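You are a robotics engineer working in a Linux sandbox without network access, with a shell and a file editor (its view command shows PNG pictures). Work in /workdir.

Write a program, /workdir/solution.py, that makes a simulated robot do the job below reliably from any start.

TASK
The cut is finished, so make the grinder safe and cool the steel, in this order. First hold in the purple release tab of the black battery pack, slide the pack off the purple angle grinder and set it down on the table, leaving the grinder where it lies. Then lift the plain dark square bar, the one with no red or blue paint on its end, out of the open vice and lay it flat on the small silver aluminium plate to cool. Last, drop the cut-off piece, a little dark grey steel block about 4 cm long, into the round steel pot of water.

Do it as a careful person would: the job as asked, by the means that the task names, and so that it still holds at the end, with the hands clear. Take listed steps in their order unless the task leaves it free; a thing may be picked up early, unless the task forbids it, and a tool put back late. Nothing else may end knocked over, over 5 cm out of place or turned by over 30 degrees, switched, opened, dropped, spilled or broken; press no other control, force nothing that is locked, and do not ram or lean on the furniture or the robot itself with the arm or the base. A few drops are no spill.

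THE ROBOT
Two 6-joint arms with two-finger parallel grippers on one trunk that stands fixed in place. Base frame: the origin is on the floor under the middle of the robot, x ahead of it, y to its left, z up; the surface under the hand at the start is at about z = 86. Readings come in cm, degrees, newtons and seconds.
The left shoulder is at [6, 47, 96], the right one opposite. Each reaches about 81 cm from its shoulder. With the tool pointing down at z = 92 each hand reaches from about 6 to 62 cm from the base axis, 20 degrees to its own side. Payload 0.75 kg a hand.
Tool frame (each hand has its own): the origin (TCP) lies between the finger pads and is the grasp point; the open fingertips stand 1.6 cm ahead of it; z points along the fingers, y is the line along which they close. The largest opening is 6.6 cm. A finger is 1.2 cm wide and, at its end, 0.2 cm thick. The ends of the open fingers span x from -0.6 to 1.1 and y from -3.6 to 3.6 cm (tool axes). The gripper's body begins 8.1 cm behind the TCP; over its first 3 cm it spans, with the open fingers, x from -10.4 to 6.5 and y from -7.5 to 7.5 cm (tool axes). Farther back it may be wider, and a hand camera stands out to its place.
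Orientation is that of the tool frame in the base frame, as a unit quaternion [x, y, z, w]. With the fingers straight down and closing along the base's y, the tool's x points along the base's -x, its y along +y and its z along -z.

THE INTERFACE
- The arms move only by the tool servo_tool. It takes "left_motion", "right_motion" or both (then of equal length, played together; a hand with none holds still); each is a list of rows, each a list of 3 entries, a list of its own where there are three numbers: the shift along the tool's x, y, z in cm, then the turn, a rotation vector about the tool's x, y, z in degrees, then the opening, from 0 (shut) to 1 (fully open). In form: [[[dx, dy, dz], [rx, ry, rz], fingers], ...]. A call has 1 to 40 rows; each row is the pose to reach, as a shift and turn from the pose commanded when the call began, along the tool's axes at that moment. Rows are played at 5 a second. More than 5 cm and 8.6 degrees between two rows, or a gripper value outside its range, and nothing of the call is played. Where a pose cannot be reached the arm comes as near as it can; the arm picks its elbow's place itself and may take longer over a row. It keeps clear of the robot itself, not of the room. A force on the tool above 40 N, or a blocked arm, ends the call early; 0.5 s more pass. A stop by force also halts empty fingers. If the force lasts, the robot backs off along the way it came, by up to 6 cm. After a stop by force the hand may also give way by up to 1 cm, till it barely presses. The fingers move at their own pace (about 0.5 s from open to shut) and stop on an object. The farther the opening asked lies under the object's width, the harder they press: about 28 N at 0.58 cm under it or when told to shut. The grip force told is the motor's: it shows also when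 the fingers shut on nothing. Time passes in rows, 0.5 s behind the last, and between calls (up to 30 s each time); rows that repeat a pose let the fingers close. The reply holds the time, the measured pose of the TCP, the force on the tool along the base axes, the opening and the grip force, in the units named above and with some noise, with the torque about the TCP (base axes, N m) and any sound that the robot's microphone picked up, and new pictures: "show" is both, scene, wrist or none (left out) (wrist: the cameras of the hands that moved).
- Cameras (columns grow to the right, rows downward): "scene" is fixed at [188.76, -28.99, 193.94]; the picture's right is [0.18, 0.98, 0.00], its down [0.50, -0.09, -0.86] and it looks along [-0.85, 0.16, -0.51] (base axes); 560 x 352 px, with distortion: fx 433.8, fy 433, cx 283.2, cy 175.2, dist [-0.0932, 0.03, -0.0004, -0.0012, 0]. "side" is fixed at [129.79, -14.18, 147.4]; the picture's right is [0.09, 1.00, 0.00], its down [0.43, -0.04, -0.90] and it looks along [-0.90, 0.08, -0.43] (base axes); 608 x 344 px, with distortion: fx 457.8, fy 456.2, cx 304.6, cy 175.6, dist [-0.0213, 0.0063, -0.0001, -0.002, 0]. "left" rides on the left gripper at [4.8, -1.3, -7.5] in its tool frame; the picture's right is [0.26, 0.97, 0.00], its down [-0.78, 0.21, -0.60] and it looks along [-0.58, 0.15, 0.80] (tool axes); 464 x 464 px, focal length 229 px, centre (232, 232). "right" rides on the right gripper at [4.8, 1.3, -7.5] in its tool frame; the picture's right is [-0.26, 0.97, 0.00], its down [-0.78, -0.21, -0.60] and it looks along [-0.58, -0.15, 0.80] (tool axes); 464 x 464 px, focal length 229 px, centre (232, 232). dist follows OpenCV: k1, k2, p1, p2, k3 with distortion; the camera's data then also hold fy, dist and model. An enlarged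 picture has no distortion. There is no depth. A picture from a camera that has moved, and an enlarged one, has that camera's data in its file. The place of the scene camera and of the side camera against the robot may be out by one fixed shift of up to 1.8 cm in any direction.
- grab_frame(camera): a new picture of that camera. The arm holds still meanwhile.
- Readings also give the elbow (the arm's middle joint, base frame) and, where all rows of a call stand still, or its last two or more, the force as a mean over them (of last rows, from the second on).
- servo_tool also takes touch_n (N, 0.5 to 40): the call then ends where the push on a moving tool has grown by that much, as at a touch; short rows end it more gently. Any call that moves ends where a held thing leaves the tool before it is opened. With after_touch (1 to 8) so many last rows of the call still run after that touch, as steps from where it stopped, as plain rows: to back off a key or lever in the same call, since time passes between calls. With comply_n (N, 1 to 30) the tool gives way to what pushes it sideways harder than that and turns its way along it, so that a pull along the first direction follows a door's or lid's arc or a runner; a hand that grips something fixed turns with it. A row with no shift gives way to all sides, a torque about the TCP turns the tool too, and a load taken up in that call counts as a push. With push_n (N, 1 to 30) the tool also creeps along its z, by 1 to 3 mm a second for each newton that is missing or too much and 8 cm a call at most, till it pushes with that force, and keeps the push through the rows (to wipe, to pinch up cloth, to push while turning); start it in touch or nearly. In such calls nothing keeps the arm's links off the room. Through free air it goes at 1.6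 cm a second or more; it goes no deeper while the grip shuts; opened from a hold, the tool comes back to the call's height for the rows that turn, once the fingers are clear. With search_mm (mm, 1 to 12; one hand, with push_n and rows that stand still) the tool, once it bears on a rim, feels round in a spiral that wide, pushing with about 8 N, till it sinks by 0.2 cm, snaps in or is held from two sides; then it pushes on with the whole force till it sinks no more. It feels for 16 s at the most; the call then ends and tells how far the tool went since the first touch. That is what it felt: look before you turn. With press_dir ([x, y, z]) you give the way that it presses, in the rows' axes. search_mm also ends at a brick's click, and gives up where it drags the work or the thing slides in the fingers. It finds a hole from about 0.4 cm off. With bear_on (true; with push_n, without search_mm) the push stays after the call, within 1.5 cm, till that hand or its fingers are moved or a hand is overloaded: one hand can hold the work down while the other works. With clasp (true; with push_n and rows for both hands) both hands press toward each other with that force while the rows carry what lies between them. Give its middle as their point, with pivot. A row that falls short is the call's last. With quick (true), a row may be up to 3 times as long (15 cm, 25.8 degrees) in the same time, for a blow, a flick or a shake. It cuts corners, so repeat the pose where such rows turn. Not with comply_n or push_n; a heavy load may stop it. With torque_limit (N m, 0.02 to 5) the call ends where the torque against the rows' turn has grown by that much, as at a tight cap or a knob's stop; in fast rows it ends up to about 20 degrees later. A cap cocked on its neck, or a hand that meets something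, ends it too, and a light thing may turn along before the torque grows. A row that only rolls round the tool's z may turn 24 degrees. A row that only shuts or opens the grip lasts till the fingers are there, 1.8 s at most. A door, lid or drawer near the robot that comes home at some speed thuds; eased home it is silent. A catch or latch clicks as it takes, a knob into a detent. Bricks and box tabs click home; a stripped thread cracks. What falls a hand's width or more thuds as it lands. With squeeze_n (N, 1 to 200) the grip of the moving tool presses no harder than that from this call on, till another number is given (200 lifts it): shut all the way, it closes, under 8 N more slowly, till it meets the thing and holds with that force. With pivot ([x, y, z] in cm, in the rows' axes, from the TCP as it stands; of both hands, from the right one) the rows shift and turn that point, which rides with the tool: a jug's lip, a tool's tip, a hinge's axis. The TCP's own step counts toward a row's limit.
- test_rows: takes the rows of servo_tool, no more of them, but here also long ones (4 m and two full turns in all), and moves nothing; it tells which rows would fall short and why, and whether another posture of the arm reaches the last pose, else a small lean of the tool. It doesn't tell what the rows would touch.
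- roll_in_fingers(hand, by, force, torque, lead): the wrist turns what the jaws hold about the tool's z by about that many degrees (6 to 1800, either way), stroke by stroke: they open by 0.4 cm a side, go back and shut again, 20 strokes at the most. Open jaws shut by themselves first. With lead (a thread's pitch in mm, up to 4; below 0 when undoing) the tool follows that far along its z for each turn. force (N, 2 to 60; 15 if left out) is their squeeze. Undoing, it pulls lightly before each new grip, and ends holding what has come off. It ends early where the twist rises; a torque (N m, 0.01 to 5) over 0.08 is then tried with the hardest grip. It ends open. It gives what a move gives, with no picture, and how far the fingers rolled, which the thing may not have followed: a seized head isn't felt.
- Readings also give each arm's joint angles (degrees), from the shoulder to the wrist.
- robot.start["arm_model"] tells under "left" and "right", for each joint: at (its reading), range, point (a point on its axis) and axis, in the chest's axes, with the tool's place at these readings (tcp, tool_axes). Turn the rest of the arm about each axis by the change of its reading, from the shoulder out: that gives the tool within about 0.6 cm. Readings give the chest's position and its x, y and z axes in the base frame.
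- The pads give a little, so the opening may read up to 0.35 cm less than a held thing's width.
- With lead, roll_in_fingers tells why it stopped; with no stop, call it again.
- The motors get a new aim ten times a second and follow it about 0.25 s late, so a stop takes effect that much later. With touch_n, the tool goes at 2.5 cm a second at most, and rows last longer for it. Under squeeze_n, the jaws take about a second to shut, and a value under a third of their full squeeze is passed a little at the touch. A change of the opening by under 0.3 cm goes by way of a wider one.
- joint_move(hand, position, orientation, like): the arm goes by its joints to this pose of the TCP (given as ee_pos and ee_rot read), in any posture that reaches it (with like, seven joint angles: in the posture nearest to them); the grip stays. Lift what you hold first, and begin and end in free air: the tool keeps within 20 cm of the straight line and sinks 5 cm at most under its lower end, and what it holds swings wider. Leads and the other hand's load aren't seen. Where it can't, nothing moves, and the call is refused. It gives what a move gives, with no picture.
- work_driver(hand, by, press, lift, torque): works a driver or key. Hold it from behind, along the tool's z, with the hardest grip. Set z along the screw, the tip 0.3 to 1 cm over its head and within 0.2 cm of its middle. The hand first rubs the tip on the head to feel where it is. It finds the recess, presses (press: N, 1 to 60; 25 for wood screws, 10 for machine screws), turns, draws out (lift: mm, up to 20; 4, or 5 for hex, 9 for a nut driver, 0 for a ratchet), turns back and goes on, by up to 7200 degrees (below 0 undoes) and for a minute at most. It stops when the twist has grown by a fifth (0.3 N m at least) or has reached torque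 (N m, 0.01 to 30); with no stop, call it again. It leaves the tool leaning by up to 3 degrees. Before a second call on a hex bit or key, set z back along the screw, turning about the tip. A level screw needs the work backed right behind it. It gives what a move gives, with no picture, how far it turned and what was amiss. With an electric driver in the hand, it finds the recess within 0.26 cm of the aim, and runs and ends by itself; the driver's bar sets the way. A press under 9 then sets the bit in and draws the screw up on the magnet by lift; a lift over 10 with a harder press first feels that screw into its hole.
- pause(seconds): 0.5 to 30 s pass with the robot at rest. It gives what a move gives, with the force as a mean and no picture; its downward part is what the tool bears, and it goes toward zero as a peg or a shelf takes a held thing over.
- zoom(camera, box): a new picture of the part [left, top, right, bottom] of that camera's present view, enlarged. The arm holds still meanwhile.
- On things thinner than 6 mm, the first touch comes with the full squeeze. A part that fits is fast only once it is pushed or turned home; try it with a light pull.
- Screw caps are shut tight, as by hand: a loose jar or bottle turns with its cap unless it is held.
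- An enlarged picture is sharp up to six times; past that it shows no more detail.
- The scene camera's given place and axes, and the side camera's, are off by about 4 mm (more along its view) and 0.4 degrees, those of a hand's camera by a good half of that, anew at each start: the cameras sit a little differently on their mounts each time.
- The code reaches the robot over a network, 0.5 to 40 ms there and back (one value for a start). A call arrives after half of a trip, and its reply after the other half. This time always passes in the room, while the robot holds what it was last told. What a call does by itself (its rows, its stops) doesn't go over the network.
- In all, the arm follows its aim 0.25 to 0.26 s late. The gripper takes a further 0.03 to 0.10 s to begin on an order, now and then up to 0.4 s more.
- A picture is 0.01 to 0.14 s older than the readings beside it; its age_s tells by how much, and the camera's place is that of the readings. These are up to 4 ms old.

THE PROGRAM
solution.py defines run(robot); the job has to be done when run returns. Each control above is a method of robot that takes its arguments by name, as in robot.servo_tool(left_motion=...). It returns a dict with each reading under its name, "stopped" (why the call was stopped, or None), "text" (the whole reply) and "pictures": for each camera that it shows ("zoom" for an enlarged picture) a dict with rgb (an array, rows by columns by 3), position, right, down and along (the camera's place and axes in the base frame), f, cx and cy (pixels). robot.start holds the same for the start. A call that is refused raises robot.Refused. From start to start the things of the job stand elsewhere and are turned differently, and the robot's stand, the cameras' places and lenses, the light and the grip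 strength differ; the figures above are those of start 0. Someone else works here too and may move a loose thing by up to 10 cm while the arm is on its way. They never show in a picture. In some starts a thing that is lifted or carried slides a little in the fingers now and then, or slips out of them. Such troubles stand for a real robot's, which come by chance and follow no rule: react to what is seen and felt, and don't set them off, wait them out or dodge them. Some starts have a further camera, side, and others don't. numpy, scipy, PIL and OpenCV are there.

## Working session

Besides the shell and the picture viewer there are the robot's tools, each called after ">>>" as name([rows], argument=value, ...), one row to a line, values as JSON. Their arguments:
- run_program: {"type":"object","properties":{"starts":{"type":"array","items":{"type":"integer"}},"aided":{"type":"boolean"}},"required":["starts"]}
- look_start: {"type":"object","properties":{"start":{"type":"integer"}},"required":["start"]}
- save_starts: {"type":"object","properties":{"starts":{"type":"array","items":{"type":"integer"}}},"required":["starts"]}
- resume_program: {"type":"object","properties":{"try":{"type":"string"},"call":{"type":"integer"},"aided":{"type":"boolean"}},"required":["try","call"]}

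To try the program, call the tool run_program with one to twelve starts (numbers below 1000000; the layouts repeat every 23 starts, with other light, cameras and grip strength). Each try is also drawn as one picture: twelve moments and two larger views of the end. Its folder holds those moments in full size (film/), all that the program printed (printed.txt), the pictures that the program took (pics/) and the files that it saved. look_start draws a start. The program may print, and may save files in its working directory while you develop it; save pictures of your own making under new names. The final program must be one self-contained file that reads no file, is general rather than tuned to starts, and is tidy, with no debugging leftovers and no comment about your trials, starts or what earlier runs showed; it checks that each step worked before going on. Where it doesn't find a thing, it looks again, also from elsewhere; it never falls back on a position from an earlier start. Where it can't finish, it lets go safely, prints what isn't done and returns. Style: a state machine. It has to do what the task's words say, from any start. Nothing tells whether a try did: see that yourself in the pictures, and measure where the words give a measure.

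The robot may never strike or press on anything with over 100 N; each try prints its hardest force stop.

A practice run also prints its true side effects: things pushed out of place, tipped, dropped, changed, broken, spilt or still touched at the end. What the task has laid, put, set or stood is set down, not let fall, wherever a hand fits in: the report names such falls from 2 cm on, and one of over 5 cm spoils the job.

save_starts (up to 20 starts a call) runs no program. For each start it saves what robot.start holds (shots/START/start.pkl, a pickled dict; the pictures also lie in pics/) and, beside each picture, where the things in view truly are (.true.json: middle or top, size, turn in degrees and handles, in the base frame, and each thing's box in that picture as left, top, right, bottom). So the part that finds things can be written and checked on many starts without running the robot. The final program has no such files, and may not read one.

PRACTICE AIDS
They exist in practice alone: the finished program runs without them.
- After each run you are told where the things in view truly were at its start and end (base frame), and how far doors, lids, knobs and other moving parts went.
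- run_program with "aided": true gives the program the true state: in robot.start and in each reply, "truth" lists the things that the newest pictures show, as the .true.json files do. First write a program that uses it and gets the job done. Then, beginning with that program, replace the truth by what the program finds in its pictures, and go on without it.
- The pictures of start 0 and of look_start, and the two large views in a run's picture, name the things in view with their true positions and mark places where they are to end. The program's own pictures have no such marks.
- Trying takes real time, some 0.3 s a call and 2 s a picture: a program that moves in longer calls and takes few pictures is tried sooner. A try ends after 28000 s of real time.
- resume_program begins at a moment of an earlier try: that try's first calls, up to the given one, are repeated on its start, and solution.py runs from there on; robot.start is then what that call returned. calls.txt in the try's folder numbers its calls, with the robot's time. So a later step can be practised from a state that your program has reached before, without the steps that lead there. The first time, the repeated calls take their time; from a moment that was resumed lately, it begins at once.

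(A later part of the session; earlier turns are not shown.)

```bash
cd /workdir && cat src/a_geom.py src/b_things.py src/c_vision.py
```

```text
from collections import Counter, namedtuple
from functools import lru_cache, partial
from itertools import product

import cv2
import numpy as np
from scipy.spatial.transform import Rotation

# ---------------------------------------------------------------- geometry (cm, degrees)

X, Y, Z = np.eye(3)
DOWN = np.diag([-1.0, 1.0, -1.0])


def vec(*a):
    return np.array(a, float)


def unit(v):
    return v / (np.linalg.norm(v, axis=-1, keepdims=True) + 1e-12)


def rot(turn):
    x, y, z = np.radians(turn)
    angle = np.sqrt(x * x + y * y + z * z) + 1e-12
    K = np.array([[0, -z, y], [z, 0, -x], [-y, x, 0]]) / angle
    return np.eye(3) + np.sin(angle) * K + (1 - np.cos(angle)) * K @ K


def rotvec(R):
    return Rotation.from_matrix(R).as_rotvec(degrees=True)


def angle_about(axis, a, b):
    """The turn about `axis` that takes the direction a toward b."""
    return np.degrees(np.arctan2(np.linalg.det([axis, a, b]), a @ b - (a @ axis) * (b @ axis)))


def wrap(angle, period=360.0):
    return (angle + period / 2) % period - period / 2


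class Pose:
    """A rigid frame: `pose(points)` maps into the parent, `a @ b` chains, `~a` inverts."""

    def __init__(self, p=(0, 0, 0), R=None):
        self.p = np.array(p, float)
        self.R = np.eye(3) if R is None else np.array(R, float)

    def __call__(self, points):
        return np.asarray(points, float) @ self.R.T + self.p

    def __matmul__(self, other):
        return Pose(self(other.p), self.R @ other.R)

    def __invert__(self):
        return Pose(-self.R.T @ self.p, self.R.T)

    def moved(self, shift=(0, 0, 0), turn=(0, 0, 0)):
        """Shifted, and turned about its own origin, along the parent's axes."""
        return Pose(self.p + shift, rot(turn) @ self.R)

    @property
    def yaw(self):
        return np.degrees(np.arctan2(self.R[1, 0], self.R[0, 0]))


def placed(x, y, z, yaw):
    return Pose((x, y, z), rot(yaw * Z))


# ---------------------------------------------------------------- shapes

class Box:
    """A box with edges rounded by r. `weight` says how well its edges show (0: it only hides)."""

    def __init__(self, x, y, z, r=0.0, weight=1.0):
        self.lo, self.hi = np.array([x, y, z], float).T
        self.r, self.weight = r, weight

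    def edges(self, eye, spacing):
        lo, hi = self.lo + self.r, self.hi - self.r
        for k in range(3):
            i, j = (k + 1) % 3, (k + 2) % 3
            for si, sj in ((-1, -1), (-1, 1), (1, -1), (1, 1)):
                a, b = si * np.eye(3)[i], sj * np.eye(3)[j]
                middle = np.where(a + b > 0, hi, lo)
                middle[k] = (lo[k] + hi[k]) / 2
                to_eye = eye - middle
                facing = vec(to_eye @ a, to_eye @ b) - self.r
                if facing.max() <= 0:
                    continue
                length = hi[k] - lo[k]
                n = int(np.clip(round(length / (spacing * np.linalg.norm(to_eye))), 1, 40))
                tangent = np.eye(3)[k]
                if facing.min() > 0:
                    out, weight = unit(a + b), self.weight * (0.7 if self.r < 0.1 else 0.3)
                else:
                    out, weight = unit(np.cross(tangent, to_eye)), self.weight
                    out = out * np.sign(out @ (a + b))
                s = ((np.arange(n) + 0.5) / n - 0.5) * length
                yield middle + self.r * out + s[:, None] * tangent, np.tile(tangent, (n, 1)), length / n, weight

    def corners(self):
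        return np.array(list(product(*zip(self.lo, self.hi))))

    def hides(self, eye, points):
        margin = 0.3 * self.r + 0.02
        ray = points - eye
        ray = np.where(np.abs(ray) < 1e-9, 1e-9, ray)
        a, b = (self.lo + margin - eye) / ray, (self.hi - margin - eye) / ray
        near, far = np.minimum(a, b).max(1), np.maximum(a, b).min(1)
        return (near < far) & (near < 1) & (far > 0)

    def distance(self, points):
        q = np.maximum(self.lo - points, points - self.hi)
        return np.linalg.norm(np.maximum(q, 0), axis=-1) + np.minimum(q.max(-1), 0)


class Cylinder:
    """A cylinder along one of the frame's axes; `rings` are the ends whose outline shows."""

    def __init__(self, axis, centre, span, radius, weight=1.0, rings=(0, 1), sides=True, bore=-np.inf):
        self.k, self.span, self.radius, self.bore = axis, span, radius, bore
        self.weight, self.rings, self.sides = weight, rings, sides
        self.axis = np.eye(3)[axis]
        self.centre = np.insert(vec(*centre), axis, 0.0)

    def edges(self, eye, spacing):
        u, v = np.eye(3)[(self.k + 1) % 3], np.eye(3)[(self.k + 2) % 3]
        to_eye = eye - self.centre
        step = spacing * np.linalg.norm(to_eye - np.mean(self.span) * self.axis)
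        n = int(np.clip(2 * np.pi * self.radius / step, 8, 60))
        angle = 2 * np.pi * np.arange(n)[:, None] / n
        radial = np.cos(angle) * u + np.sin(angle) * v
        for end in self.rings:
            points = self.centre + self.span[end] * self.axis + self.radius * radial
            shows = (((eye - points) * radial).sum(1) > 0) | ((eye[self.k] - self.span[end]) * (end - 0.5) > 0)
            yield points[shows], np.cross(self.axis, radial)[shows], min(2 * np.pi / n, 0.3) * self.radius, self.weight
        across = to_eye - (to_eye @ self.axis) * self.axis
        cos = self.radius / np.linalg.norm(across)
        if self.sides and cos < 1:
            length = self.span[1] - self.span[0]
            n = int(np.clip(round(length / step), 1, 40))
            s = self.span[0] + (np.arange(n)[:, None] + 0.5) / n * length
            for side in (-1, 1):
                out = cos * unit(across) + side * np.sqrt(1 - cos ** 2) * np.cross(self.axis, unit(across))
                yield self.centre + self.radius * out + s * self.axis, np.tile(self.axis, (n, 1)), length / n, self.weight

    def corners(self):
        ring = [rot(turn * self.axis) @ np.roll(self.axis, 1) * self.radius for turn in range(0, 360, 20)]
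        return np.array([self.centre + end * self.axis + out for end in self.span for out in ring])

    def hides(self, eye, points):
        ray, start = points - eye, eye - self.centre
        along = np.where(np.abs(ray[:, self.k]) < 1e-9, 1e-9, ray[:, self.k])
        a, b = (self.span[0] + 0.02 - eye[self.k]) / along, (self.span[1] - 0.02 - eye[self.k]) / along
        ray, start = ray * (1 - self.axis), start * (1 - self.axis)
        qa, qb = (ray ** 2).sum(1) + 1e-12, ray @ start
        root = qb ** 2 - qa * (start @ start - (self.radius - 0.03) ** 2)
        half = np.sqrt(np.maximum(root, 0))
        near = np.maximum(np.minimum(a, b), (-qb - half) / qa)
        far = np.minimum(np.maximum(a, b), (-qb + half) / qa)
        through = [np.linalg.norm(start + t[:, None] * ray, axis=1) < self.bore for t in (near, np.minimum(far, 1))]
        return (root > 0) & (near < far) & (near < 1) & (far > 0) & ~(through[0] & through[1])

    def distance(self, points):
        along, out = points[..., self.k], np.linalg.norm((points - self.centre) * (1 - self.axis), axis=-1)
        q = np.stack([np.maximum(self.bore - out, out - self.radius),
                      np.maximum(self.span[0] - along, along - self.span[1])], -1)
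        return np.linalg.norm(np.maximum(q, 0), axis=-1) + np.minimum(q.max(-1), 0)


# ---------------------------------------------------------------- the things (origins under their middles)

TABLE = 86.0
FLOORS = {"grinder": 0.85, "vice": 8.5, "plate": 0.4, "pot": 0.4}      # how high these bear what lies on or in them
PACK_SEAT = Pose((-14.0, 0, FLOORS["grinder"]))       # the pack on its rails, in the grinder's frame
SEATS = {"grinder": PACK_SEAT, "vice": Pose((-4.1, 0, FLOORS["vice"]), rot(90 * Z))}
FULCRUM = vec(2.7, 0, 7.57)                           # the top of the grinder's foot, in the seated pack's frame

# What a thing may lie on (None is the table) and how, the likeliest first.
UPRIGHT = Pose()
TOPPLED = (Pose((5.25, 0, 2.6), rot(-90 * Y)), Pose((-5.25, 0, 2.6), rot(90 * Y)), Pose((0, 5.25, 3.55), rot(90 * X)))
BEDS = {"pack": [(None, UPRIGHT), ("grinder", UPRIGHT), *((None, rest) for rest in TOPPLED)],
        "bar": [(bed, UPRIGHT) for bed in ("vice", "plate", None)],
        "piece": [(bed, UPRIGHT) for bed in (None, "pot", "plate")]}

# `period` is the turn after which a thing looks the same; `step` is the grid on which it is sought;
# `proof` is the share of its edges that pictures must bear out for it to count as found.
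Kind = namedtuple("Kind", "parts size period step proof")


def pack_parts(x=0.0, z=0.0):
    """The battery pack: body, grey shoe (toward +x), top of the release tab (toward -x) and lamps."""
    return [Box((x - 2.5, x + 2), (-3.55, 3.55), (z, z + 10.5), 0.5),
            Box((x + 2, x + 2.6), (-3, 3), (z + 0.3, z + 9.8), 0.2),
            Box((x - 3.17, x - 2.5), (-1.5, 1.5), (z + 10, z + 10.1)),
            *(Box((x - 1, x - 0.48), (y - 0.4, y + 0.4), (z + 10.5, z + 10.57)) for y in (-1.2, 0, 1.2))]


GRINDER = [Box((-11.1, -9), (-3.65, 3.65), (0.05, 8.42), 0.5),
           Box((-16.4, -11.1), (-3.4, 3.4), (0, 0.8), 0.2, 0.5),
           Cylinder(0, (0, 3.55), (-9, -1), 2.7, 1, ()),
           Cylinder(0, (0, 3.55), (1, 9), 3.1, 1, ()),
           Cylinder(2, (13.1, 0), (0, 8), 3.0, 0),
           Cylinder(1, (13.1, 3.3), (-14, -5), 1.4, 0.5, ()),
           Cylinder(2, (13.1, 0), (8.25, 8.45), 6.2, 1, (1,), False),
           Cylinder(2, (13.1, 0), (8.45, 8.5), 4.1, 1, (1,), False)]
VICE = [Box((-9.8, 9.8), (-7.5, 7.5), (0, 1.3), 0.4),
        Box((-9.3, -5.3), (-5, 5), (1.3, 9.35), 0.4),
        Box((-6.1, -5.3), (-5, 5), (8.5, 9.5)),
        Box((-5.3, -2.9), (-5, 5), (1.4, 8.5)),
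        Box((-2.3, 0.3), (-5, 5), (8.5, 9.5)),
        Box((0.3, 3.7), (-5, 5), (3.1, 9.4), 0.4),
        Box((-2.9, 9.7), (-4, 4), (1.4, 3)),
        Box((7.7, 9.7), (-2.4, 2.4), (3, 7.4), 0.4),
        Cylinder(0, (0, 5.6), (3.7, 14.5), 0.85, 0.3, ()),
        Cylinder(0, (0, 5.6), (14.5, 16.9), 1.2, 0.5),
        Box((15, 16.5), (-6.5, 6.5), (3.8, 7.4), 0, 0),
        *(Cylinder(2, (x, y), (1.3, 1.55), 1.05, 1, (1,), False) for x in (-7.3, 6.7) for y in (-6.2, 6.2))]
POT = [Cylinder(2, (0, 0), (0.3, 12.7), 6.2, 0.5, (0,), bore=5.9),
       Cylinder(2, (0, 0), (12.7, 12.9), 6.45, 1, (1,), False, bore=5.9),
       Cylinder(2, (0, 0), (12.9, 12.95), 5.9, 1, (1,), False, bore=5.9)]

KINDS = {"grinder with pack": Kind(GRINDER + pack_parts(*PACK_SEAT.p[::2]), vec(35, 13, 11), 360, 1.5, 0.42),
         "grinder": Kind(GRINDER, vec(35, 13, 9), 360, 1.5, 0.4),
         "pack": Kind(pack_parts(), vec(5.2, 7.1, 10.5), 360, 0.8, 0.55),
         "vice": Kind(VICE, vec(20, 15, 9.5), 360, 1.2, 0.48),
         "pot": Kind(POT, vec(13, 13, 13), 0, 0.8, 0.48),
         "plate": Kind([Box((-7.5, 7.5), (-5, 5), (0, 0.4))], vec(15, 10, 0.4), 180, 0.8, 0.62),
         "bar": Kind([Box((-11, 11), (-0.6, 0.6), (0, 1.2))], vec(22, 1.2, 1.2), 180, 0.6, 0.55),
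         "piece": Kind([Box((-2, 2), (-0.6, 0.6), (0, 1.2))], vec(4, 1.2, 1.2), 180, 0.4, 0.48)}


def lump(z0, x0, y0, z1, x1=None, y1=None):
    """The eight corners of a body whose rectangular section changes evenly from z0 to z1."""
    return np.array([(x, y, z) for z, xs, ys in ((z0, x0, y0), (z1, x1 or x0, y1 or y0)) for x in xs for y in ys], float)


def bounds(name):
    x, y, z = KINDS[name].size
    return lump(0, (-x / 2, x / 2), (-y / 2, y / 2), z)


def fill(corners, spacing=1.5):
    """Points spread through a lump."""
    cube = corners.reshape(2, 2, 2, 3)
    for axis in range(3):
        a, b = cube.take([0], axis), cube.take([1], axis)
        count = int(np.linalg.norm(b - a, axis=-1).max() / spacing) + 2
        cube = np.concatenate([a + (b - a) * s for s in np.linspace(0, 1, count)], axis)
    return cube.reshape(-1, 3)


# ---------------------------------------------------------------- pictures

# Points on the edges of things, each with the stretch of edge that it stands for.
Marks = namedtuple("Marks", "points spans weights owner")


def outline(things, names, eye, spacing):
    """The edges of the named ones among the things (name: pose) that show from `eye`, about `spacing` radians apart."""
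    parts = [(owner, part, pose) for owner, (name, pose) in enumerate(things.items()) for part in KINDS[name].parts]
    rows = [np.c_[pose(points), tangents @ pose.R.T * length, np.tile((weight, owner, k), (len(points), 1))]
            for k, (owner, part, pose) in enumerate(parts) if part.weight and list(things)[owner] in names
            for points, tangents, length, weight in part.edges((~pose)(eye), spacing)]
    rows = np.vstack(rows + [np.zeros((0, 9))])
    for k, (_, part, pose) in enumerate(parts):
        rows = rows[(rows[:, 8] == k) | ~part.hides((~pose)(eye), (~pose)(rows[:, :3]))]
    return Marks(rows[:, :3], rows[:, 3:6], rows[:, 6], rows[:, 7].astype(int))


def only(marks, chosen):
    return Marks(*(column[chosen] for column in marks))


class View:
    """One picture: where its camera is, and how plainly edges of each direction show in it."""

    DIRECTIONS = 12
    BLURS = vec(1.2, 1.8, 2.7, 4.0, 6.0)
    TONES = np.array([[0.3, 0.5, 0.2], [1, -1, 0], [-0.5, -0.5, 1]], "f4")

    def __init__(self, camera, picture):
        self.camera, self.rgb = camera, picture["rgb"]
        self.f, self.centre = picture["f"], vec(picture["cx"], picture["cy"]) - 0.5
        axes = np.array([picture["right"], picture["down"], picture["along"]]).T
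        self.told = self.pose = Pose(picture["position"], Rotation.from_matrix(axes).as_matrix())
        self.height, self.width = self.rgb.shape[:2]
        self.open = np.pad(np.ones((self.height - 6, self.width - 6), "u1"), 3)
        self.tones = cv2.GaussianBlur(np.log(self.rgb.astype("f4") + 25) @ self.TONES.T, (0, 0), 0.7)
        self.ridges, self.faint = self.find_ridges()
        self.blurred = {}

    def find_ridges(self):
        """For each direction, thin lines where the picture changes across it; and the change that is just noise."""
        dx, dy = (cv2.Sobel(self.tones, cv2.CV_32F, i, 1 - i, scale=1 / 8) for i in (1, 0))
        v, u = np.mgrid[-5:6, -5:6]
        strengths, crests = [], []
        for angle in np.pi * np.arange(self.DIRECTIONS) / self.DIRECTIONS:
            c, s = float(np.cos(angle)), float(np.sin(angle))
            streak = np.exp(-0.5 * ((u * c + v * s) / 2.5) ** 2 - 0.5 * ((v * c - u * s) / 0.5) ** 2)
            change = cv2.filter2D(dy * c - dx * s, -1, streak / streak.sum())
            strength = np.sqrt(cv2.transform(change * change, np.ones((1, 3))))
            beside = [cv2.warpAffine(strength, np.array([[1, 0, -k * s], [0, 1, k * c]]), (self.width, self.height))
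                      for k in (-1, 1)]
            strengths.append(strength)
            crests.append((strength >= beside[0]) & (strength > beside[1]))
        strengths = np.array(strengths)
        faint = 0.006 + 2 * float(np.median(strengths[:, ::4, ::4]))
        crests = np.array(crests) & (strengths > 0.85 * strengths.max(0))
        return crests * strengths ** 2 / (strengths ** 2 + faint ** 2), faint

    def evidence(self, blur):
        """For each direction and pixel, up to 1 for an edge of that direction within `blur` pixels."""
        blur = self.BLURS[np.abs(np.log(self.BLURS / blur)).argmin()]
        if blur not in self.blurred:
            near = np.array([cv2.GaussianBlur(layer * self.open, (0, 0), blur) for layer in self.ridges])
            near = np.minimum(near * np.float32(2.5 * blur), 1)
            self.blurred[blur] = 1.25 * (near - near.mean(0))
        return self.blurred[blur]

    def depth(self, points):
        return (points - self.pose.p) @ self.pose.R[:, 2]

    def project(self, points):
        local = (points - self.pose.p) @ self.pose.R
        return self.f * local[..., :2] / np.maximum(local[..., 2:], 0.3) + self.centre

    def cover(self, mask, points, margin):
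        """Clears in `mask` what the hull of `points` hides, and `margin` pixels round it."""
        points = points[self.depth(points) > 0.5]
        if len(points) > 2:
            hull = cv2.convexHull(np.clip(self.project(points), -9000, 9000).astype("i4"))
            cv2.fillConvexPoly(mask, hull, 0)
            cv2.polylines(mask, [hull], True, 0, int(2 * margin) + 1)

    def index(self, u, v):
        return np.clip(v + 0.5, 0, self.height - 1).astype("i4") * self.width + np.clip(u + 0.5, 0, self.width - 1).astype("i4")

    def shows(self, points):
        return (self.open.take(self.index(*self.project(points).T)) > 0) & (self.depth(points) > 1)

    def colourful(self, points):
        """Which of the points show in a strong colour."""
        hues = self.tones.reshape(-1, 3)[:, 1:]
        return np.linalg.norm(hues[self.index(*self.project(points).T)] - np.median(hues[::50], 0), axis=1) > 0.4

    def strokes(self, marks):
        """The marks in pixels: places, half stretches, offsets of their direction's layer, and weights."""
        places = self.project(marks.points)
        halves = self.project(marks.points + marks.spans / 2) - places
        layers = np.round(np.arctan2(halves[:, 1], halves[:, 0]) / np.pi * self.DIRECTIONS).astype("i4") % self.DIRECTIONS
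        weights = marks.weights * np.minimum(np.linalg.norm(halves, axis=1) / 4, 1)
        return places, halves, layers * self.open.size, weights

    def match(self, marks, reach):
        """For each mark: its normal, how far along that the picture's edge lies, and how sure that is."""
        places, halves, _, _ = self.strokes(marks)
        normals = unit(halves) @ np.array([[0, 1.0], [-1, 0]])
        offsets = np.arange(-int(2.5 * reach + 2), int(2.5 * reach + 2) + 0.1, 0.5)
        grid = (places[:, None, None] + offsets[:, None, None] * normals[:, None, None]
                + np.linspace(-0.8, 0.8, 5)[:, None] * halves[:, None, None])
        profile = cv2.remap(self.tones, grid.reshape(len(places), -1, 2).astype("f4"), None, cv2.INTER_LINEAR,
                            borderMode=cv2.BORDER_REPLICATE).reshape(len(places), -1, 5, 3).mean(2)
        change = np.linalg.norm(profile[:, 2:] - profile[:, :-2], axis=-1)
        a, b, c = change[:, :-2], change[:, 1:-1], change[:, 2:]
        peaks = offsets[2:-2] + 0.5 * np.clip(0.5 * (a - c) / (a - 2 * b + c - 1e-9), -0.5, 0.5)
        votes = ((b >= a) & (b > c)) * b ** 2 / (b ** 2 + (1.5 * self.faint) ** 2) * (1 + 5 * np.minimum(b, 0.2))
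        votes = votes * np.exp(-0.5 * (peaks / reach) ** 2)
        total = votes.sum(1)
        return normals, (votes * peaks).sum(1) / (total + 1e-9), total / (total + 0.3)


class Search:
    """Seeks one thing in several views at once; `rest` is its pose but for a shift and turn on the level."""

    def __init__(self, name, rest, views, masks):
        self.name, self.kind, self.rest = name, KINDS[name], rest
        self.views, self.masks = views, masks
        self.layers = {}

    def rate(self, x, y, yaw, shifts, tolerance):
        """The share of the thing's edges that the pictures bear out, for each shift from (x, y)."""
        pose, total = placed(x, y, 0, yaw) @ self.rest, np.zeros(len(shifts), "c8")
        slack = np.abs(shifts).max() + self.kind.size.max() / 2
        for k, (view, mask) in enumerate(zip(self.views, self.masks)):
            depth, place = view.depth(pose.p), view.project(pose.p)
            beyond = np.maximum(-place, place - (view.width, view.height)).max()
            if depth < 2 or beyond > 2 * slack * view.f / depth:
                continue
            blur = view.BLURS[np.abs(np.log(view.BLURS * depth / (tolerance * view.f))).argmin()]
            if (k, blur) not in self.layers:
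                self.layers[k, blur] = ((view.evidence(blur) + np.complex64(1j)) * mask).ravel()
            spacing = np.clip(self.kind.size.max() / 12 / depth, 3 / view.f, None)
            marks = outline({self.name: pose}, [self.name], view.pose.p, spacing)
            _, halves, layers, _ = view.strokes(marks)
            weights = marks.weights * np.linalg.norm(halves, axis=1)
            local = ((marks.points - view.pose.p) @ view.pose.R).astype("f4")
            moved = (shifts @ view.pose.R[:2]).astype("f4")
            scale = np.float32(view.f) / np.maximum(moved[:, 2:] + local[:, 2], 0.3)
            u, v = ((moved[:, i:i + 1] + local[:, i]) * scale + np.float32(view.centre[i]) for i in (0, 1))
            total += self.layers[k, blur].take(layers + view.index(u, v)) @ (weights / (weights.sum() + 1e-9)).astype("c8")
        return total.real / np.maximum(total.imag + 0.1, 0.75)

    def best(self, x, y, yaws, reach, step, tolerance):
        line = np.arange(-round(reach / step), round(reach / step) + 1) * step
        shifts = np.stack(np.meshgrid(line, line), -1).reshape(-1, 2)
        for yaw in yaws:
            rates = self.rate(x, y, yaw, shifts, tolerance)
            yield rates.max(), x + shifts[rates.argmax(), 0], y + shifts[rates.argmax(), 1], yaw

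    def run(self, centre, reach, yaw=0.0, swing=180.0):
        """The likeliest places within `reach` (x, y) of `centre` and `swing` of `yaw`, as (rate, pose), best first."""
        step, period = self.kind.step, self.kind.period
        turn = np.degrees(2.6 * step / np.hypot(*self.kind.size[:2]))
        swing = min(swing, period / 2)
        yaws = yaw + np.linspace(-swing, swing, 2 * int(np.ceil(swing / turn)) + 1)
        side = max(0.4 * min(np.linalg.norm(view.pose.p - centre) for view in self.views), 8.0)
        counts = np.ceil(2 * np.ones(2) * reach / side).astype(int)
        xs, ys = (centre[i] + (np.ones(2) * reach)[i] * ((2 * np.arange(n) + 1) / n - 1) for i, n in enumerate(counts))
        rough = sorted((found for x in xs for y in ys
                        for found in self.best(x, y, yaws, np.max(reach / counts), step, 0.5 * step)), reverse=True)
        leads = []
        for found in rough:
            if len(leads) < 5 / step and all(np.hypot(found[1] - lead[1], found[2] - lead[2]) > 2.5
                                             or abs(wrap(found[3] - lead[3], period or 1)) > 3 * turn for lead in leads):
                leads.append(found)
        for share, tolerance in ((0.4, 0.3 * step), (0.15, 0.15)):
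            turns = share * turn * (np.arange(-2, 3) if period else np.zeros(1))
            leads = [max(self.best(x, y, yaw + turns, 3 * share * step, share * step, tolerance)) for _, x, y, yaw in leads]
        return [(float(rate), placed(x, y, 0, yaw) @ self.rest) for rate, x, y, yaw in sorted(leads, reverse=True)]
```

```bash
cd /workdir && cat src/d_arm.py src/e_world.py
```

```text
# ---------------------------------------------------------------- an arm

TIPS = 1.6        # how far the fingertips stand ahead of the TCP
WIDEST = 6.6
EYE = vec(4.8, 0, -7.5)
FINGER = np.array([(x * side, y, z) for z, section in ((TIPS, ((0.6, 0), (0.6, 0.25))), (-4.6, ((2.8, 0.4), (1.7, 2.2))),
                                                       (-8.1, ((2.2, -0.3), (2, 2.6))))
                   for side in (-1, 1) for x, y in section])
HOUSING = [lump(-8.1, (-2.8, 2.8), (-7.5, 7.5), -11.3),
           lump(-9.4, (-11.1, -6), (-2.2, 2.2), -13.6),
           lump(-11, (-7, 2.8), (-2.6, 2.6), -14),
           lump(-14, (-2.8, 2.8), (-2.8, 2.8), -22),
           lump(-7.3, (2.8, 6.5), (-2.4, 2.4), -10)]


def fingers(opening):
    """The fingers as lumps in the tool's frame."""
    return [(FINGER[first:first + 8] + opening / 2 * Y) * (1, side, 1) for side in (-1, 1) for first in (0, 4)]


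@lru_cache
def hand_points(opening):
    return np.vstack([fill(part, 1) for part in fingers(opening)] + [fill(part, 2) for part in HOUSING])


class Trouble(Exception):
    """A step did not go as planned."""


class Arm:
    """Moves one hand to true poses, allowing for the joints' offsets, sag and friction."""

    def __init__(self, robot, side):
        self.robot, self.side = robot, side
        model = robot.start["arm_model"][side]
        chest = Pose(robot.start["chest position"], np.array(robot.start["chest axes"]).T)
        self.used = [i for i, (lo, hi) in enumerate(model["range"]) if hi > lo]
        self.home = np.array(model["at"])[self.used]
        self.limits = np.array(model["range"])[self.used]
        self.points = chest(model["point"])[self.used]
        self.axes = unit(np.array(model["axis"])[self.used] @ chest.R.T)
        self.tool = chest @ Pose(model["tcp"], Rotation.from_matrix(np.array(model["tool_axes"]).T).as_matrix())
        self.shoulder = self.points[1]
        self.offset = np.zeros(6)         # true joint angles less the readings
        self.opening = WIDEST             # what the fingers are told
        self.load = None                  # the held thing's name, and its pose in the tool's frame
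        self.heard = ""
        self.read(robot.start)
        self.goal, self.play = self.q, np.zeros(6)

    def read(self, reply):
        self.q = np.array(reply[self.side + "_joint angles"])[self.used]
        self.width = reply[self.side + "_gripper_width"]

    # ---- kinematics

    def links(self, q):
        frames = [Pose()]
        for axis, point, turn in zip(self.axes, self.points, q - self.home):
            R = rot(axis * turn)
            frames.append(frames[-1] @ Pose(point - R @ point, R))
        return frames

    def fk(self, q):
        return self.links(q)[-1] @ self.tool

    @property
    def pose(self):
        return self.fk(self.q + self.offset)

    def hinges(self, q):
        """Each joint's axis and a point on it."""
        return [(frame.R @ axis, frame(point)) for frame, axis, point in zip(self.links(q), self.axes, self.points)]

    def ik(self, pose, stretch=0.98):
        """The readings that put the tool truly at `pose`, elbow up; None if there are none."""
        a, (_, shoulder, elbow, _, wrist, _) = self.axes, self.points
        aim = (pose @ ~self.tool)(wrist) - shoulder
        upper, fore = elbow - shoulder, wrist - elbow
        cos = (aim @ aim - upper @ upper - fore @ fore) / (2 * np.linalg.norm(upper) * np.linalg.norm(fore))
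        if abs(cos) > stretch:
            return None
        d = np.zeros(6)
        d[0] = angle_about(a[0], np.cross(a[1], Z), aim)
        d[2] = np.degrees(np.arccos(cos)) - angle_about(a[2], upper, fore)
        d[1] = angle_about(a[1], upper + rot(a[2] * d[2]) @ fore, rot(-a[0] * d[0]) @ aim)
        rest = (rot(a[0] * d[0]) @ rot(a[1] * d[1]) @ rot(a[2] * d[2])).T @ pose.R @ self.tool.R.T
        roll = rest @ a[5]
        d[3] = angle_about(a[3], a[5], roll)
        d[4] = angle_about(a[4], a[5], rot(-a[3] * d[3]) @ roll)
        d[5] = angle_about(a[5], a[4], (rot(a[3] * d[3]) @ rot(a[4] * d[4])).T @ rest @ a[4])
        q = wrap(self.home + d - self.offset)
        return q if np.all((q > self.limits[:, 0] + 2) & (q < self.limits[:, 1] - 2)) and q[4] > 10 else None

    def easy_ik(self, pose):
        """As ik, but only for postures that leave room to move about."""
        q = self.ik(pose, 0.92)
        roomy = q is not None and np.all((q > self.limits[:, 0] + 10) & (q < self.limits[:, 1] - 8))
        return q if roomy and q[4] > 22 and abs(q[3]) < 80 else None

    # ---- its shape

    def limbs(self, q):
        """The upper arm and the forearm as lumps in the base frame."""
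        _, (axis, shoulder), (_, elbow), _, (_, wrist), _ = self.hinges(q + self.offset)
        return [Pose(a, np.c_[np.cross(axis, unit(b - a)), axis, unit(b - a)])(
            lump(-3, (-thick, thick), (-thick, thick), np.linalg.norm(b - a) + 3))
            for a, b, thick in ((shoulder, elbow, 5.5), (elbow, wrist, 3.5))]

    def held(self):
        return [self.load[1](bounds(self.load[0]))] if self.load else []

    def body(self, q):
        """Points through the forearm, the hand and its load."""
        hand = np.vstack([hand_points(self.opening)] + [fill(part) for part in self.held()])
        return np.vstack([self.fk(q + self.offset)(hand), fill(self.limbs(q)[1], 5)])

    # ---- motion

    def give(self, q):
        """How far each joint sags at `q`, and how far friction holds it back from there."""
        out = np.linalg.norm((self.links(q)[4](self.points[4]) - self.shoulder)[:2])
        return vec(0, 0.6 + 0.024 * out, 0.45, 0, 0, 0), vec(0.15, 0.05 + 0.023 * out, 0.48, 0.25, 0.25, 0.2)

    def follow(self, path, free=True, hold=2):
        """Plays joint goals. A `free` move is one through air, so where it ends tells how the joints sag."""
        back = ~self.fk(self.goal - self.give(self.goal)[0] + self.play)
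        previous, rows = self.q if free else self.goal, []
        for q in path:
            sag, friction = self.give(q)
            self.play = np.clip(self.play + 10 * (q - previous), -friction, friction)
            step, previous = back @ self.fk(q - sag + self.play), q
            rows.append([step.p.tolist(), rotvec(step.R).tolist(), self.opening / WIDEST])
        reply = self.robot.servo_tool(**{self.side + "_motion": rows + rows[-1:] * hold})
        self.read(reply)
        self.heard += str(reply.get("heard", ""))
        self.goal = self.q if free or reply["stopped"] else path[-1]
        self.play = sag if reply["stopped"] else np.clip(self.play + path[-1] - self.goal, -friction, friction)
        if reply["stopped"]:
            raise Trouble(reply["stopped"])

    def straight(self, start, end, step):
        """Joint goals along the straight line between two poses; None if it leaves the arm's reach."""
        shift, turn = end.p - start.p, rotvec(end.R @ start.R.T)
        count = min(int(max(np.linalg.norm(shift), np.linalg.norm(turn) / 2.5) / step) + 1, 36)
        path = [self.ik(start.moved(shift * k / count, turn * k / count)) for k in range(1, count + 1)]
        return None if any(q is None for q in path) else path

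    def line(self, end, step=1.2, free=True):
        path = self.straight(self.pose if free else self.fk(self.goal + self.offset), end, step)
        if path is None:
            raise Trouble("a pose is out of reach")
        self.follow(path, free)

    def settle(self, pose, within=0.2, tries=3):
        for _ in range(tries):
            if np.linalg.norm(self.pose.p - pose.p) > within:
                self.line(pose)

    def swing(self, corners):
        """Goes by the joints through the given readings."""
        path = [self.q]
        for q in corners:
            start, end = self.fk(path[-1]), self.fk(q)
            count = int(max(np.abs((q - path[-1]) / (2, 2, 3, 4, 4, 5)).max(), np.linalg.norm(end.p - start.p) / 2.2,
                            np.linalg.norm(rotvec(end.R @ start.R.T)) / 5)) + 1
            path += list(np.linspace(path[-1], q, count + 1)[1:])
        for first in range(1, len(path), 24):
            self.follow(path[first:first + 24])

    def grip(self, opening):
        """Opens or shuts the fingers where the hand is."""
        self.opening = opening
        self.follow([self.goal], free=False, hold=5)

    def lower(self, pose, farthest):
        """Goes down past `pose` until something bears the hand up, then stops pressing."""
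        self.line(pose.moved(1.0 * Z), 0.5)
        start = self.pose
        for depth in np.arange(0.35, 1.0 + farthest, 0.35):
            self.line(start.moved(-depth * Z), free=False)
            if self.pose.p[2] - (start.p[2] - depth) > 0.55:
                return self.follow([self.q])
        raise Trouble("nothing bore the load where it was to be set down")


# ---------------------------------------------------------------- what is known of the scene

class World:
    """A Kalman filter over the things' places, the joints' offsets and the cameras' mounting errors."""

    def __init__(self, arms):
        self.arms = arms
        self.anchors = {}                 # where each thing was last found
        self.random = np.random.default_rng(0)
        spreads = {name: (1, 1, 1) for name in KINDS}
        spreads.update({camera: (0.35,) * 3 + (0.3,) * 3 for camera in ("scene", "side")})
        for side in arms:
            spreads.update({side: (0.15,) * 3 + (0.2,) * 3, side + " joints": (2, 0.4, 0.5, 4, 1.5, 3.5)})
        ends = np.cumsum([len(spread) for spread in spreads.values()])
        self.slots = {key: slice(end - len(spread), end) for (key, spread), end in zip(spreads.items(), ends)}
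        self.x = np.zeros(ends[-1])
        self.P = np.diag(np.concatenate(list(spreads.values())) ** 2.0)
        shared = np.zeros((len(self.x), 3))
        shared[self.slots["scene"]][:3] = shared[self.slots["side"]][:3] = 0.8 * np.eye(3)
        self.P += shared @ shared.T
        self.last_q = {side: arm.q for side, arm in arms.items()}
        for arm in arms.values():         # the readings are off by degrees, but only by millimetres at the fingers
            typical = Pose(arm.shoulder + 41 * X, DOWN)
            rows = np.zeros((3, len(self.x)))
            rows[:, self.slots[arm.side + " joints"]] = np.radians(
                [np.cross(axis, typical.p - point) for axis, point in arm.hinges(arm.ik(typical))]).T
            self.P = self.narrowed(rows.T @ rows / 0.5 ** 2)

    def narrowed(self, information):
        P = np.linalg.solve(np.eye(len(self.x)) + self.P @ information, self.P)
        return (P + P.T) / 2

    def __contains__(self, name):
        return name in self.anchors

    def __getitem__(self, name):
        x, y, yaw = self.x[self.slots[name]]
        return self.anchors[name].moved((x, y, 0), yaw * Z)

    def put(self, name, pose, spread=0.7):
        slot = self.slots[name]
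        self.anchors[name] = pose
        self.x[slot] = self.P[slot, :] = self.P[:, slot] = 0
        self.P[slot, slot] = np.diag([spread, spread, np.degrees(2 * spread / KINDS[name].size[0])]) ** 2

    def forget(self, name):
        self.anchors.pop(name, None)

    def doubt(self, arm):
        """How uncertain the hand's orientation still is, in degrees."""
        slot = self.slots[arm.side + " joints"]
        axes = np.array([axis for axis, _ in arm.hinges(arm.q)])
        return np.sqrt(np.trace(axes.T @ self.P[slot, slot] @ axes))

    # ---- from the unknowns to pixels

    def aim(self, view):
        """Gives the view its camera's pose as now estimated."""
        error = self.x[self.slots[view.camera]]
        view.pose = view.told @ Pose(error[:3], rot(error[3:])) if view.camera in self.arms else view.told.moved(*error.reshape(2, 3))
        if view.camera in self.arms:
            arm = self.arms[view.camera]
            view.pose = arm.fk(view.q + self.x[self.slots[arm.side + " joints"]]) @ ~arm.fk(view.q) @ view.pose

    def marks(self, view, names, pixels, supposed=()):
        """The visible edges of the named things, where they are known or `supposed` to be."""
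        self.aim(view)
        things = {name: self[name] for name in self.anchors} | dict(supposed)
        marks = outline(things, names, view.pose.p, pixels / view.f)
        return only(marks, view.shows(marks.points))

    def jacobian(self, view, marks):
        """How far each mark moves in the picture for a unit of each unknown."""
        speed = np.zeros((len(marks.points), len(self.x), 3))

        def turning(axis, origin):
            return np.radians(np.cross(axis, marks.points - origin))

        axes = view.pose.R.T if view.camera in self.arms else np.eye(3)
        first = self.slots[view.camera].start
        for k, axis in enumerate(axes):
            speed[:, first + k], speed[:, first + 3 + k] = -axis, -turning(axis, view.pose.p)
        if view.camera in self.arms:
            arm, slot = self.arms[view.camera], self.slots[view.camera + " joints"]
            speed[:, slot] = -np.stack([turning(*hinge) for hinge in arm.hinges(view.q + self.x[slot])], 1)
        for owner, name in enumerate(self.anchors):
            own, first = marks.owner == owner, self.slots[name].start
            speed[own, first], speed[own, first + 1] = X, Y
            speed[own, first + 2] = turning(Z, self[name].p)[own] * bool(KINDS[name].period)
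        local, speed = (marks.points - view.pose.p) @ view.pose.R, speed @ view.pose.R
        flow = speed[..., :2] - speed[..., 2:] * (local[:, None, :2] / local[:, None, 2:])
        return (view.f * flow / local[:, None, 2:]).transpose(0, 2, 1)

    # ---- learning from a picture

    def align(self, view, names, prior):
        """Moves the unknowns, within their uncertainty, to where the edges fit the picture best."""
        root = np.linalg.cholesky(self.P)
        for spread in (1.3, 0.3):
            marks = self.marks(view, names, 12)
            if len(marks.points) < 8:
                return
            flow = self.jacobian(view, marks) @ root
            _, sizes, basis = np.linalg.svd(flow.reshape(-1, len(self.x)), full_matrices=False)
            sizes = sizes / np.sqrt(len(flow))
            if sizes[0] * spread < 1.3:
                return
            basis, sizes = basis[sizes > 0.4], sizes[sizes > 0.4]
            flow, so_far = (flow @ basis.T).astype("f4"), basis @ np.linalg.solve(root, self.x - prior)
            places, _, layers, weights = view.strokes(marks)
            best, step = np.zeros((1, len(sizes))), np.full(len(sizes), spread)
            for blur in view.BLURS[view.BLURS <= sizes[0] * spread][::-1]:
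                count = (3000 if len(best) > 1 else 12000) // len(best)
                trials = np.repeat(best, count, 0)
                trials = np.vstack([0 * step, best, trials + step * self.random.normal(size=trials.shape)]).astype("f4")
                u, v = (np.float32(places[:, i]) + trials @ flow[:, i].T for i in (0, 1))
                rates = view.evidence(blur).take(layers + view.index(u, v)) @ np.float32(weights / (weights.sum() + 10))
                best = trials[np.argsort(((trials + so_far) ** 2).sum(1) / 250 - rates)[:40]]
                step = np.minimum(0.5 * step, 0.6 * blur / sizes)
            self.x = self.x + root @ (best[0] @ basis)

    def refine(self, view, names, prior):
        """Draws the edges onto the picture's; gives the uncertainty that is left."""
        P = self.P
        for reach in (3, 2, 1.5, 1.2, 1):
            marks = self.marks(view, names, 8)
            if not len(marks.points):
                break
            normals, offsets, sure = view.match(marks, reach)
            weights = view.strokes(marks)[3]
            weights = weights * sure / (1 + np.bincount(marks.owner, weights) / 25)[marks.owner]
            weights = weights / (0.7 ** 2 + (0.06 * view.f / view.depth(marks.points)) ** 2)
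            J = np.einsum("ni,nik->nk", normals, self.jacobian(view, marks))
            P = self.narrowed(J.T @ (J * weights[:, None]))
            self.x = prior + P @ (J.T @ (weights * (offsets + J @ (self.x - prior))))
        return P

    def support(self, views, names, supposed=()):
        """For each named thing in view: the share of its edges that the pictures bear out, and their amount."""
        owners = list(self.anchors | dict(supposed))
        amounts, sums = np.zeros((2, len(owners)))
        for view in views:
            marks = self.marks(view, names, 8, supposed)
            places, _, layers, weights = view.strokes(marks)
            found = view.evidence(1.8).take(layers + view.index(*places.T))
            np.add.at(amounts, marks.owner, weights)
            np.add.at(sums, marks.owner, weights * found)
        return {name: (total / amount, amount) for name, total, amount in zip(owners, sums, amounts) if amount > 1}

    def share(self, views, name, pose):
        """How well the views bear out a thing at that pose, from 0 to 1."""
        share, amount = self.support(views, [name], {name: pose}).get(name, (0, 0))
        return share * min(amount / (2 * KINDS[name].size[0]), 1)

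    def suspicion(self, views, name, pose):
        """How much a would-be piece looks like a part of something longer, or a would-be bar like a painted one."""
        if name == "piece":
            return max(0.1, *(self.share(views, name, pose @ Pose(x * X)) for x in (-4.6, 4.6))) - 0.1
        for view in views if name == "bar" else ():
            along = (~pose)(self.marks(view, [name], 4, {name: pose}).points)[:, 0]
            for end in (along[along < -8], along[along > 8]):
                if len(end) > 3 and view.colourful(pose(0.95 * end[:, None] * X + 0.6 * Z)).mean() > 0.4:
                    return 1.0
        return 0.0

    def absorb(self, view, names):
        """Learns from those of the named things that one view shows where they were."""
        prior = self.x.copy()
        self.align(view, names, prior)
        P = self.refine(view, names, prior)
        support = self.support([view], names)
        borne_out = [name for name, (share, _) in support.items() if share > 0.25]
        if not borne_out:
            self.x, P = prior, self.P
        elif len(borne_out) < len(support):
            P = self.refine(view, borne_out, prior)
        self.P = P
        for side, arm in self.arms.items():
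            arm.offset = self.x[self.slots[side + " joints"]].copy()

    def admit(self, view):
        """Readies a new picture: blanks the robot out of it and allows for play in the joints."""
        view.q = self.arms[view.camera].q if view.camera in self.arms else None
        self.aim(view)
        for side, arm in self.arms.items():
            own = side == view.camera
            if own:
                travel = min(np.abs(arm.q - self.last_q[side]).max() / 15, 1.0)
                slot, self.last_q[side] = self.slots[side + " joints"], arm.q
                self.P[slot, slot] += (0.1 + travel) * np.diag(vec(0.12, 0.1, 0.1, 0.2, 0.2, 0.2) ** 2)
            shape = fingers(arm.width) + arm.held() + ([] if own else HOUSING)
            for corners in [arm.pose(part) for part in shape] + ([] if own else arm.limbs(arm.q)):
                view.cover(view.open, fill(corners, 4), 8 if own else 3)

    def uncovered(self, view, *names):
        """The part of a view that neither the robot nor a known thing takes up, but for those named."""
        mask = view.open.copy()
        self.aim(view)
        for other in set(self.anchors) - {"plate", *names}:
            for part in KINDS[other].parts:
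                view.cover(mask, self[other](part.corners()), 2)
        return mask

    def search(self, name, on, rest, views, centre, reach, **turned):
        """The likeliest places of a thing that lies on the table, or on the thing named by `on`."""
        masks = [self.uncovered(view, name, on) for view in views]
        if on == "pot":
            for view, mask in zip(views, masks):
                walls = np.ones_like(mask)
                view.cover(walls, self["pot"](POT[-1].corners()), 0)
                mask[walls > 0] = 0
        return Search(name, rest.moved((TABLE + FLOORS.get(on, 0)) * Z), views, masks).run(centre, reach, **turned)

    def clutter(self, views, patches):
        """For each patch of points on the table: how much edge shows there, from 0 where it is bare to 1."""
        total, count = np.zeros(len(patches)), np.zeros(len(patches))
        for view in views:
            mask, edges = self.uncovered(view), cv2.dilate(view.ridges.max(0), np.ones((5, 5))) > 0.7
            for k, points in enumerate(patches):
                pixels = view.index(*view.project(points).T)
                pixels = pixels[(mask.take(pixels) > 0) & (view.depth(points) > 1)]
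                total[k], count[k] = total[k] + edges.take(pixels).sum(), count[k] + len(pixels)
        return (total + 1) / (count + 1)
```

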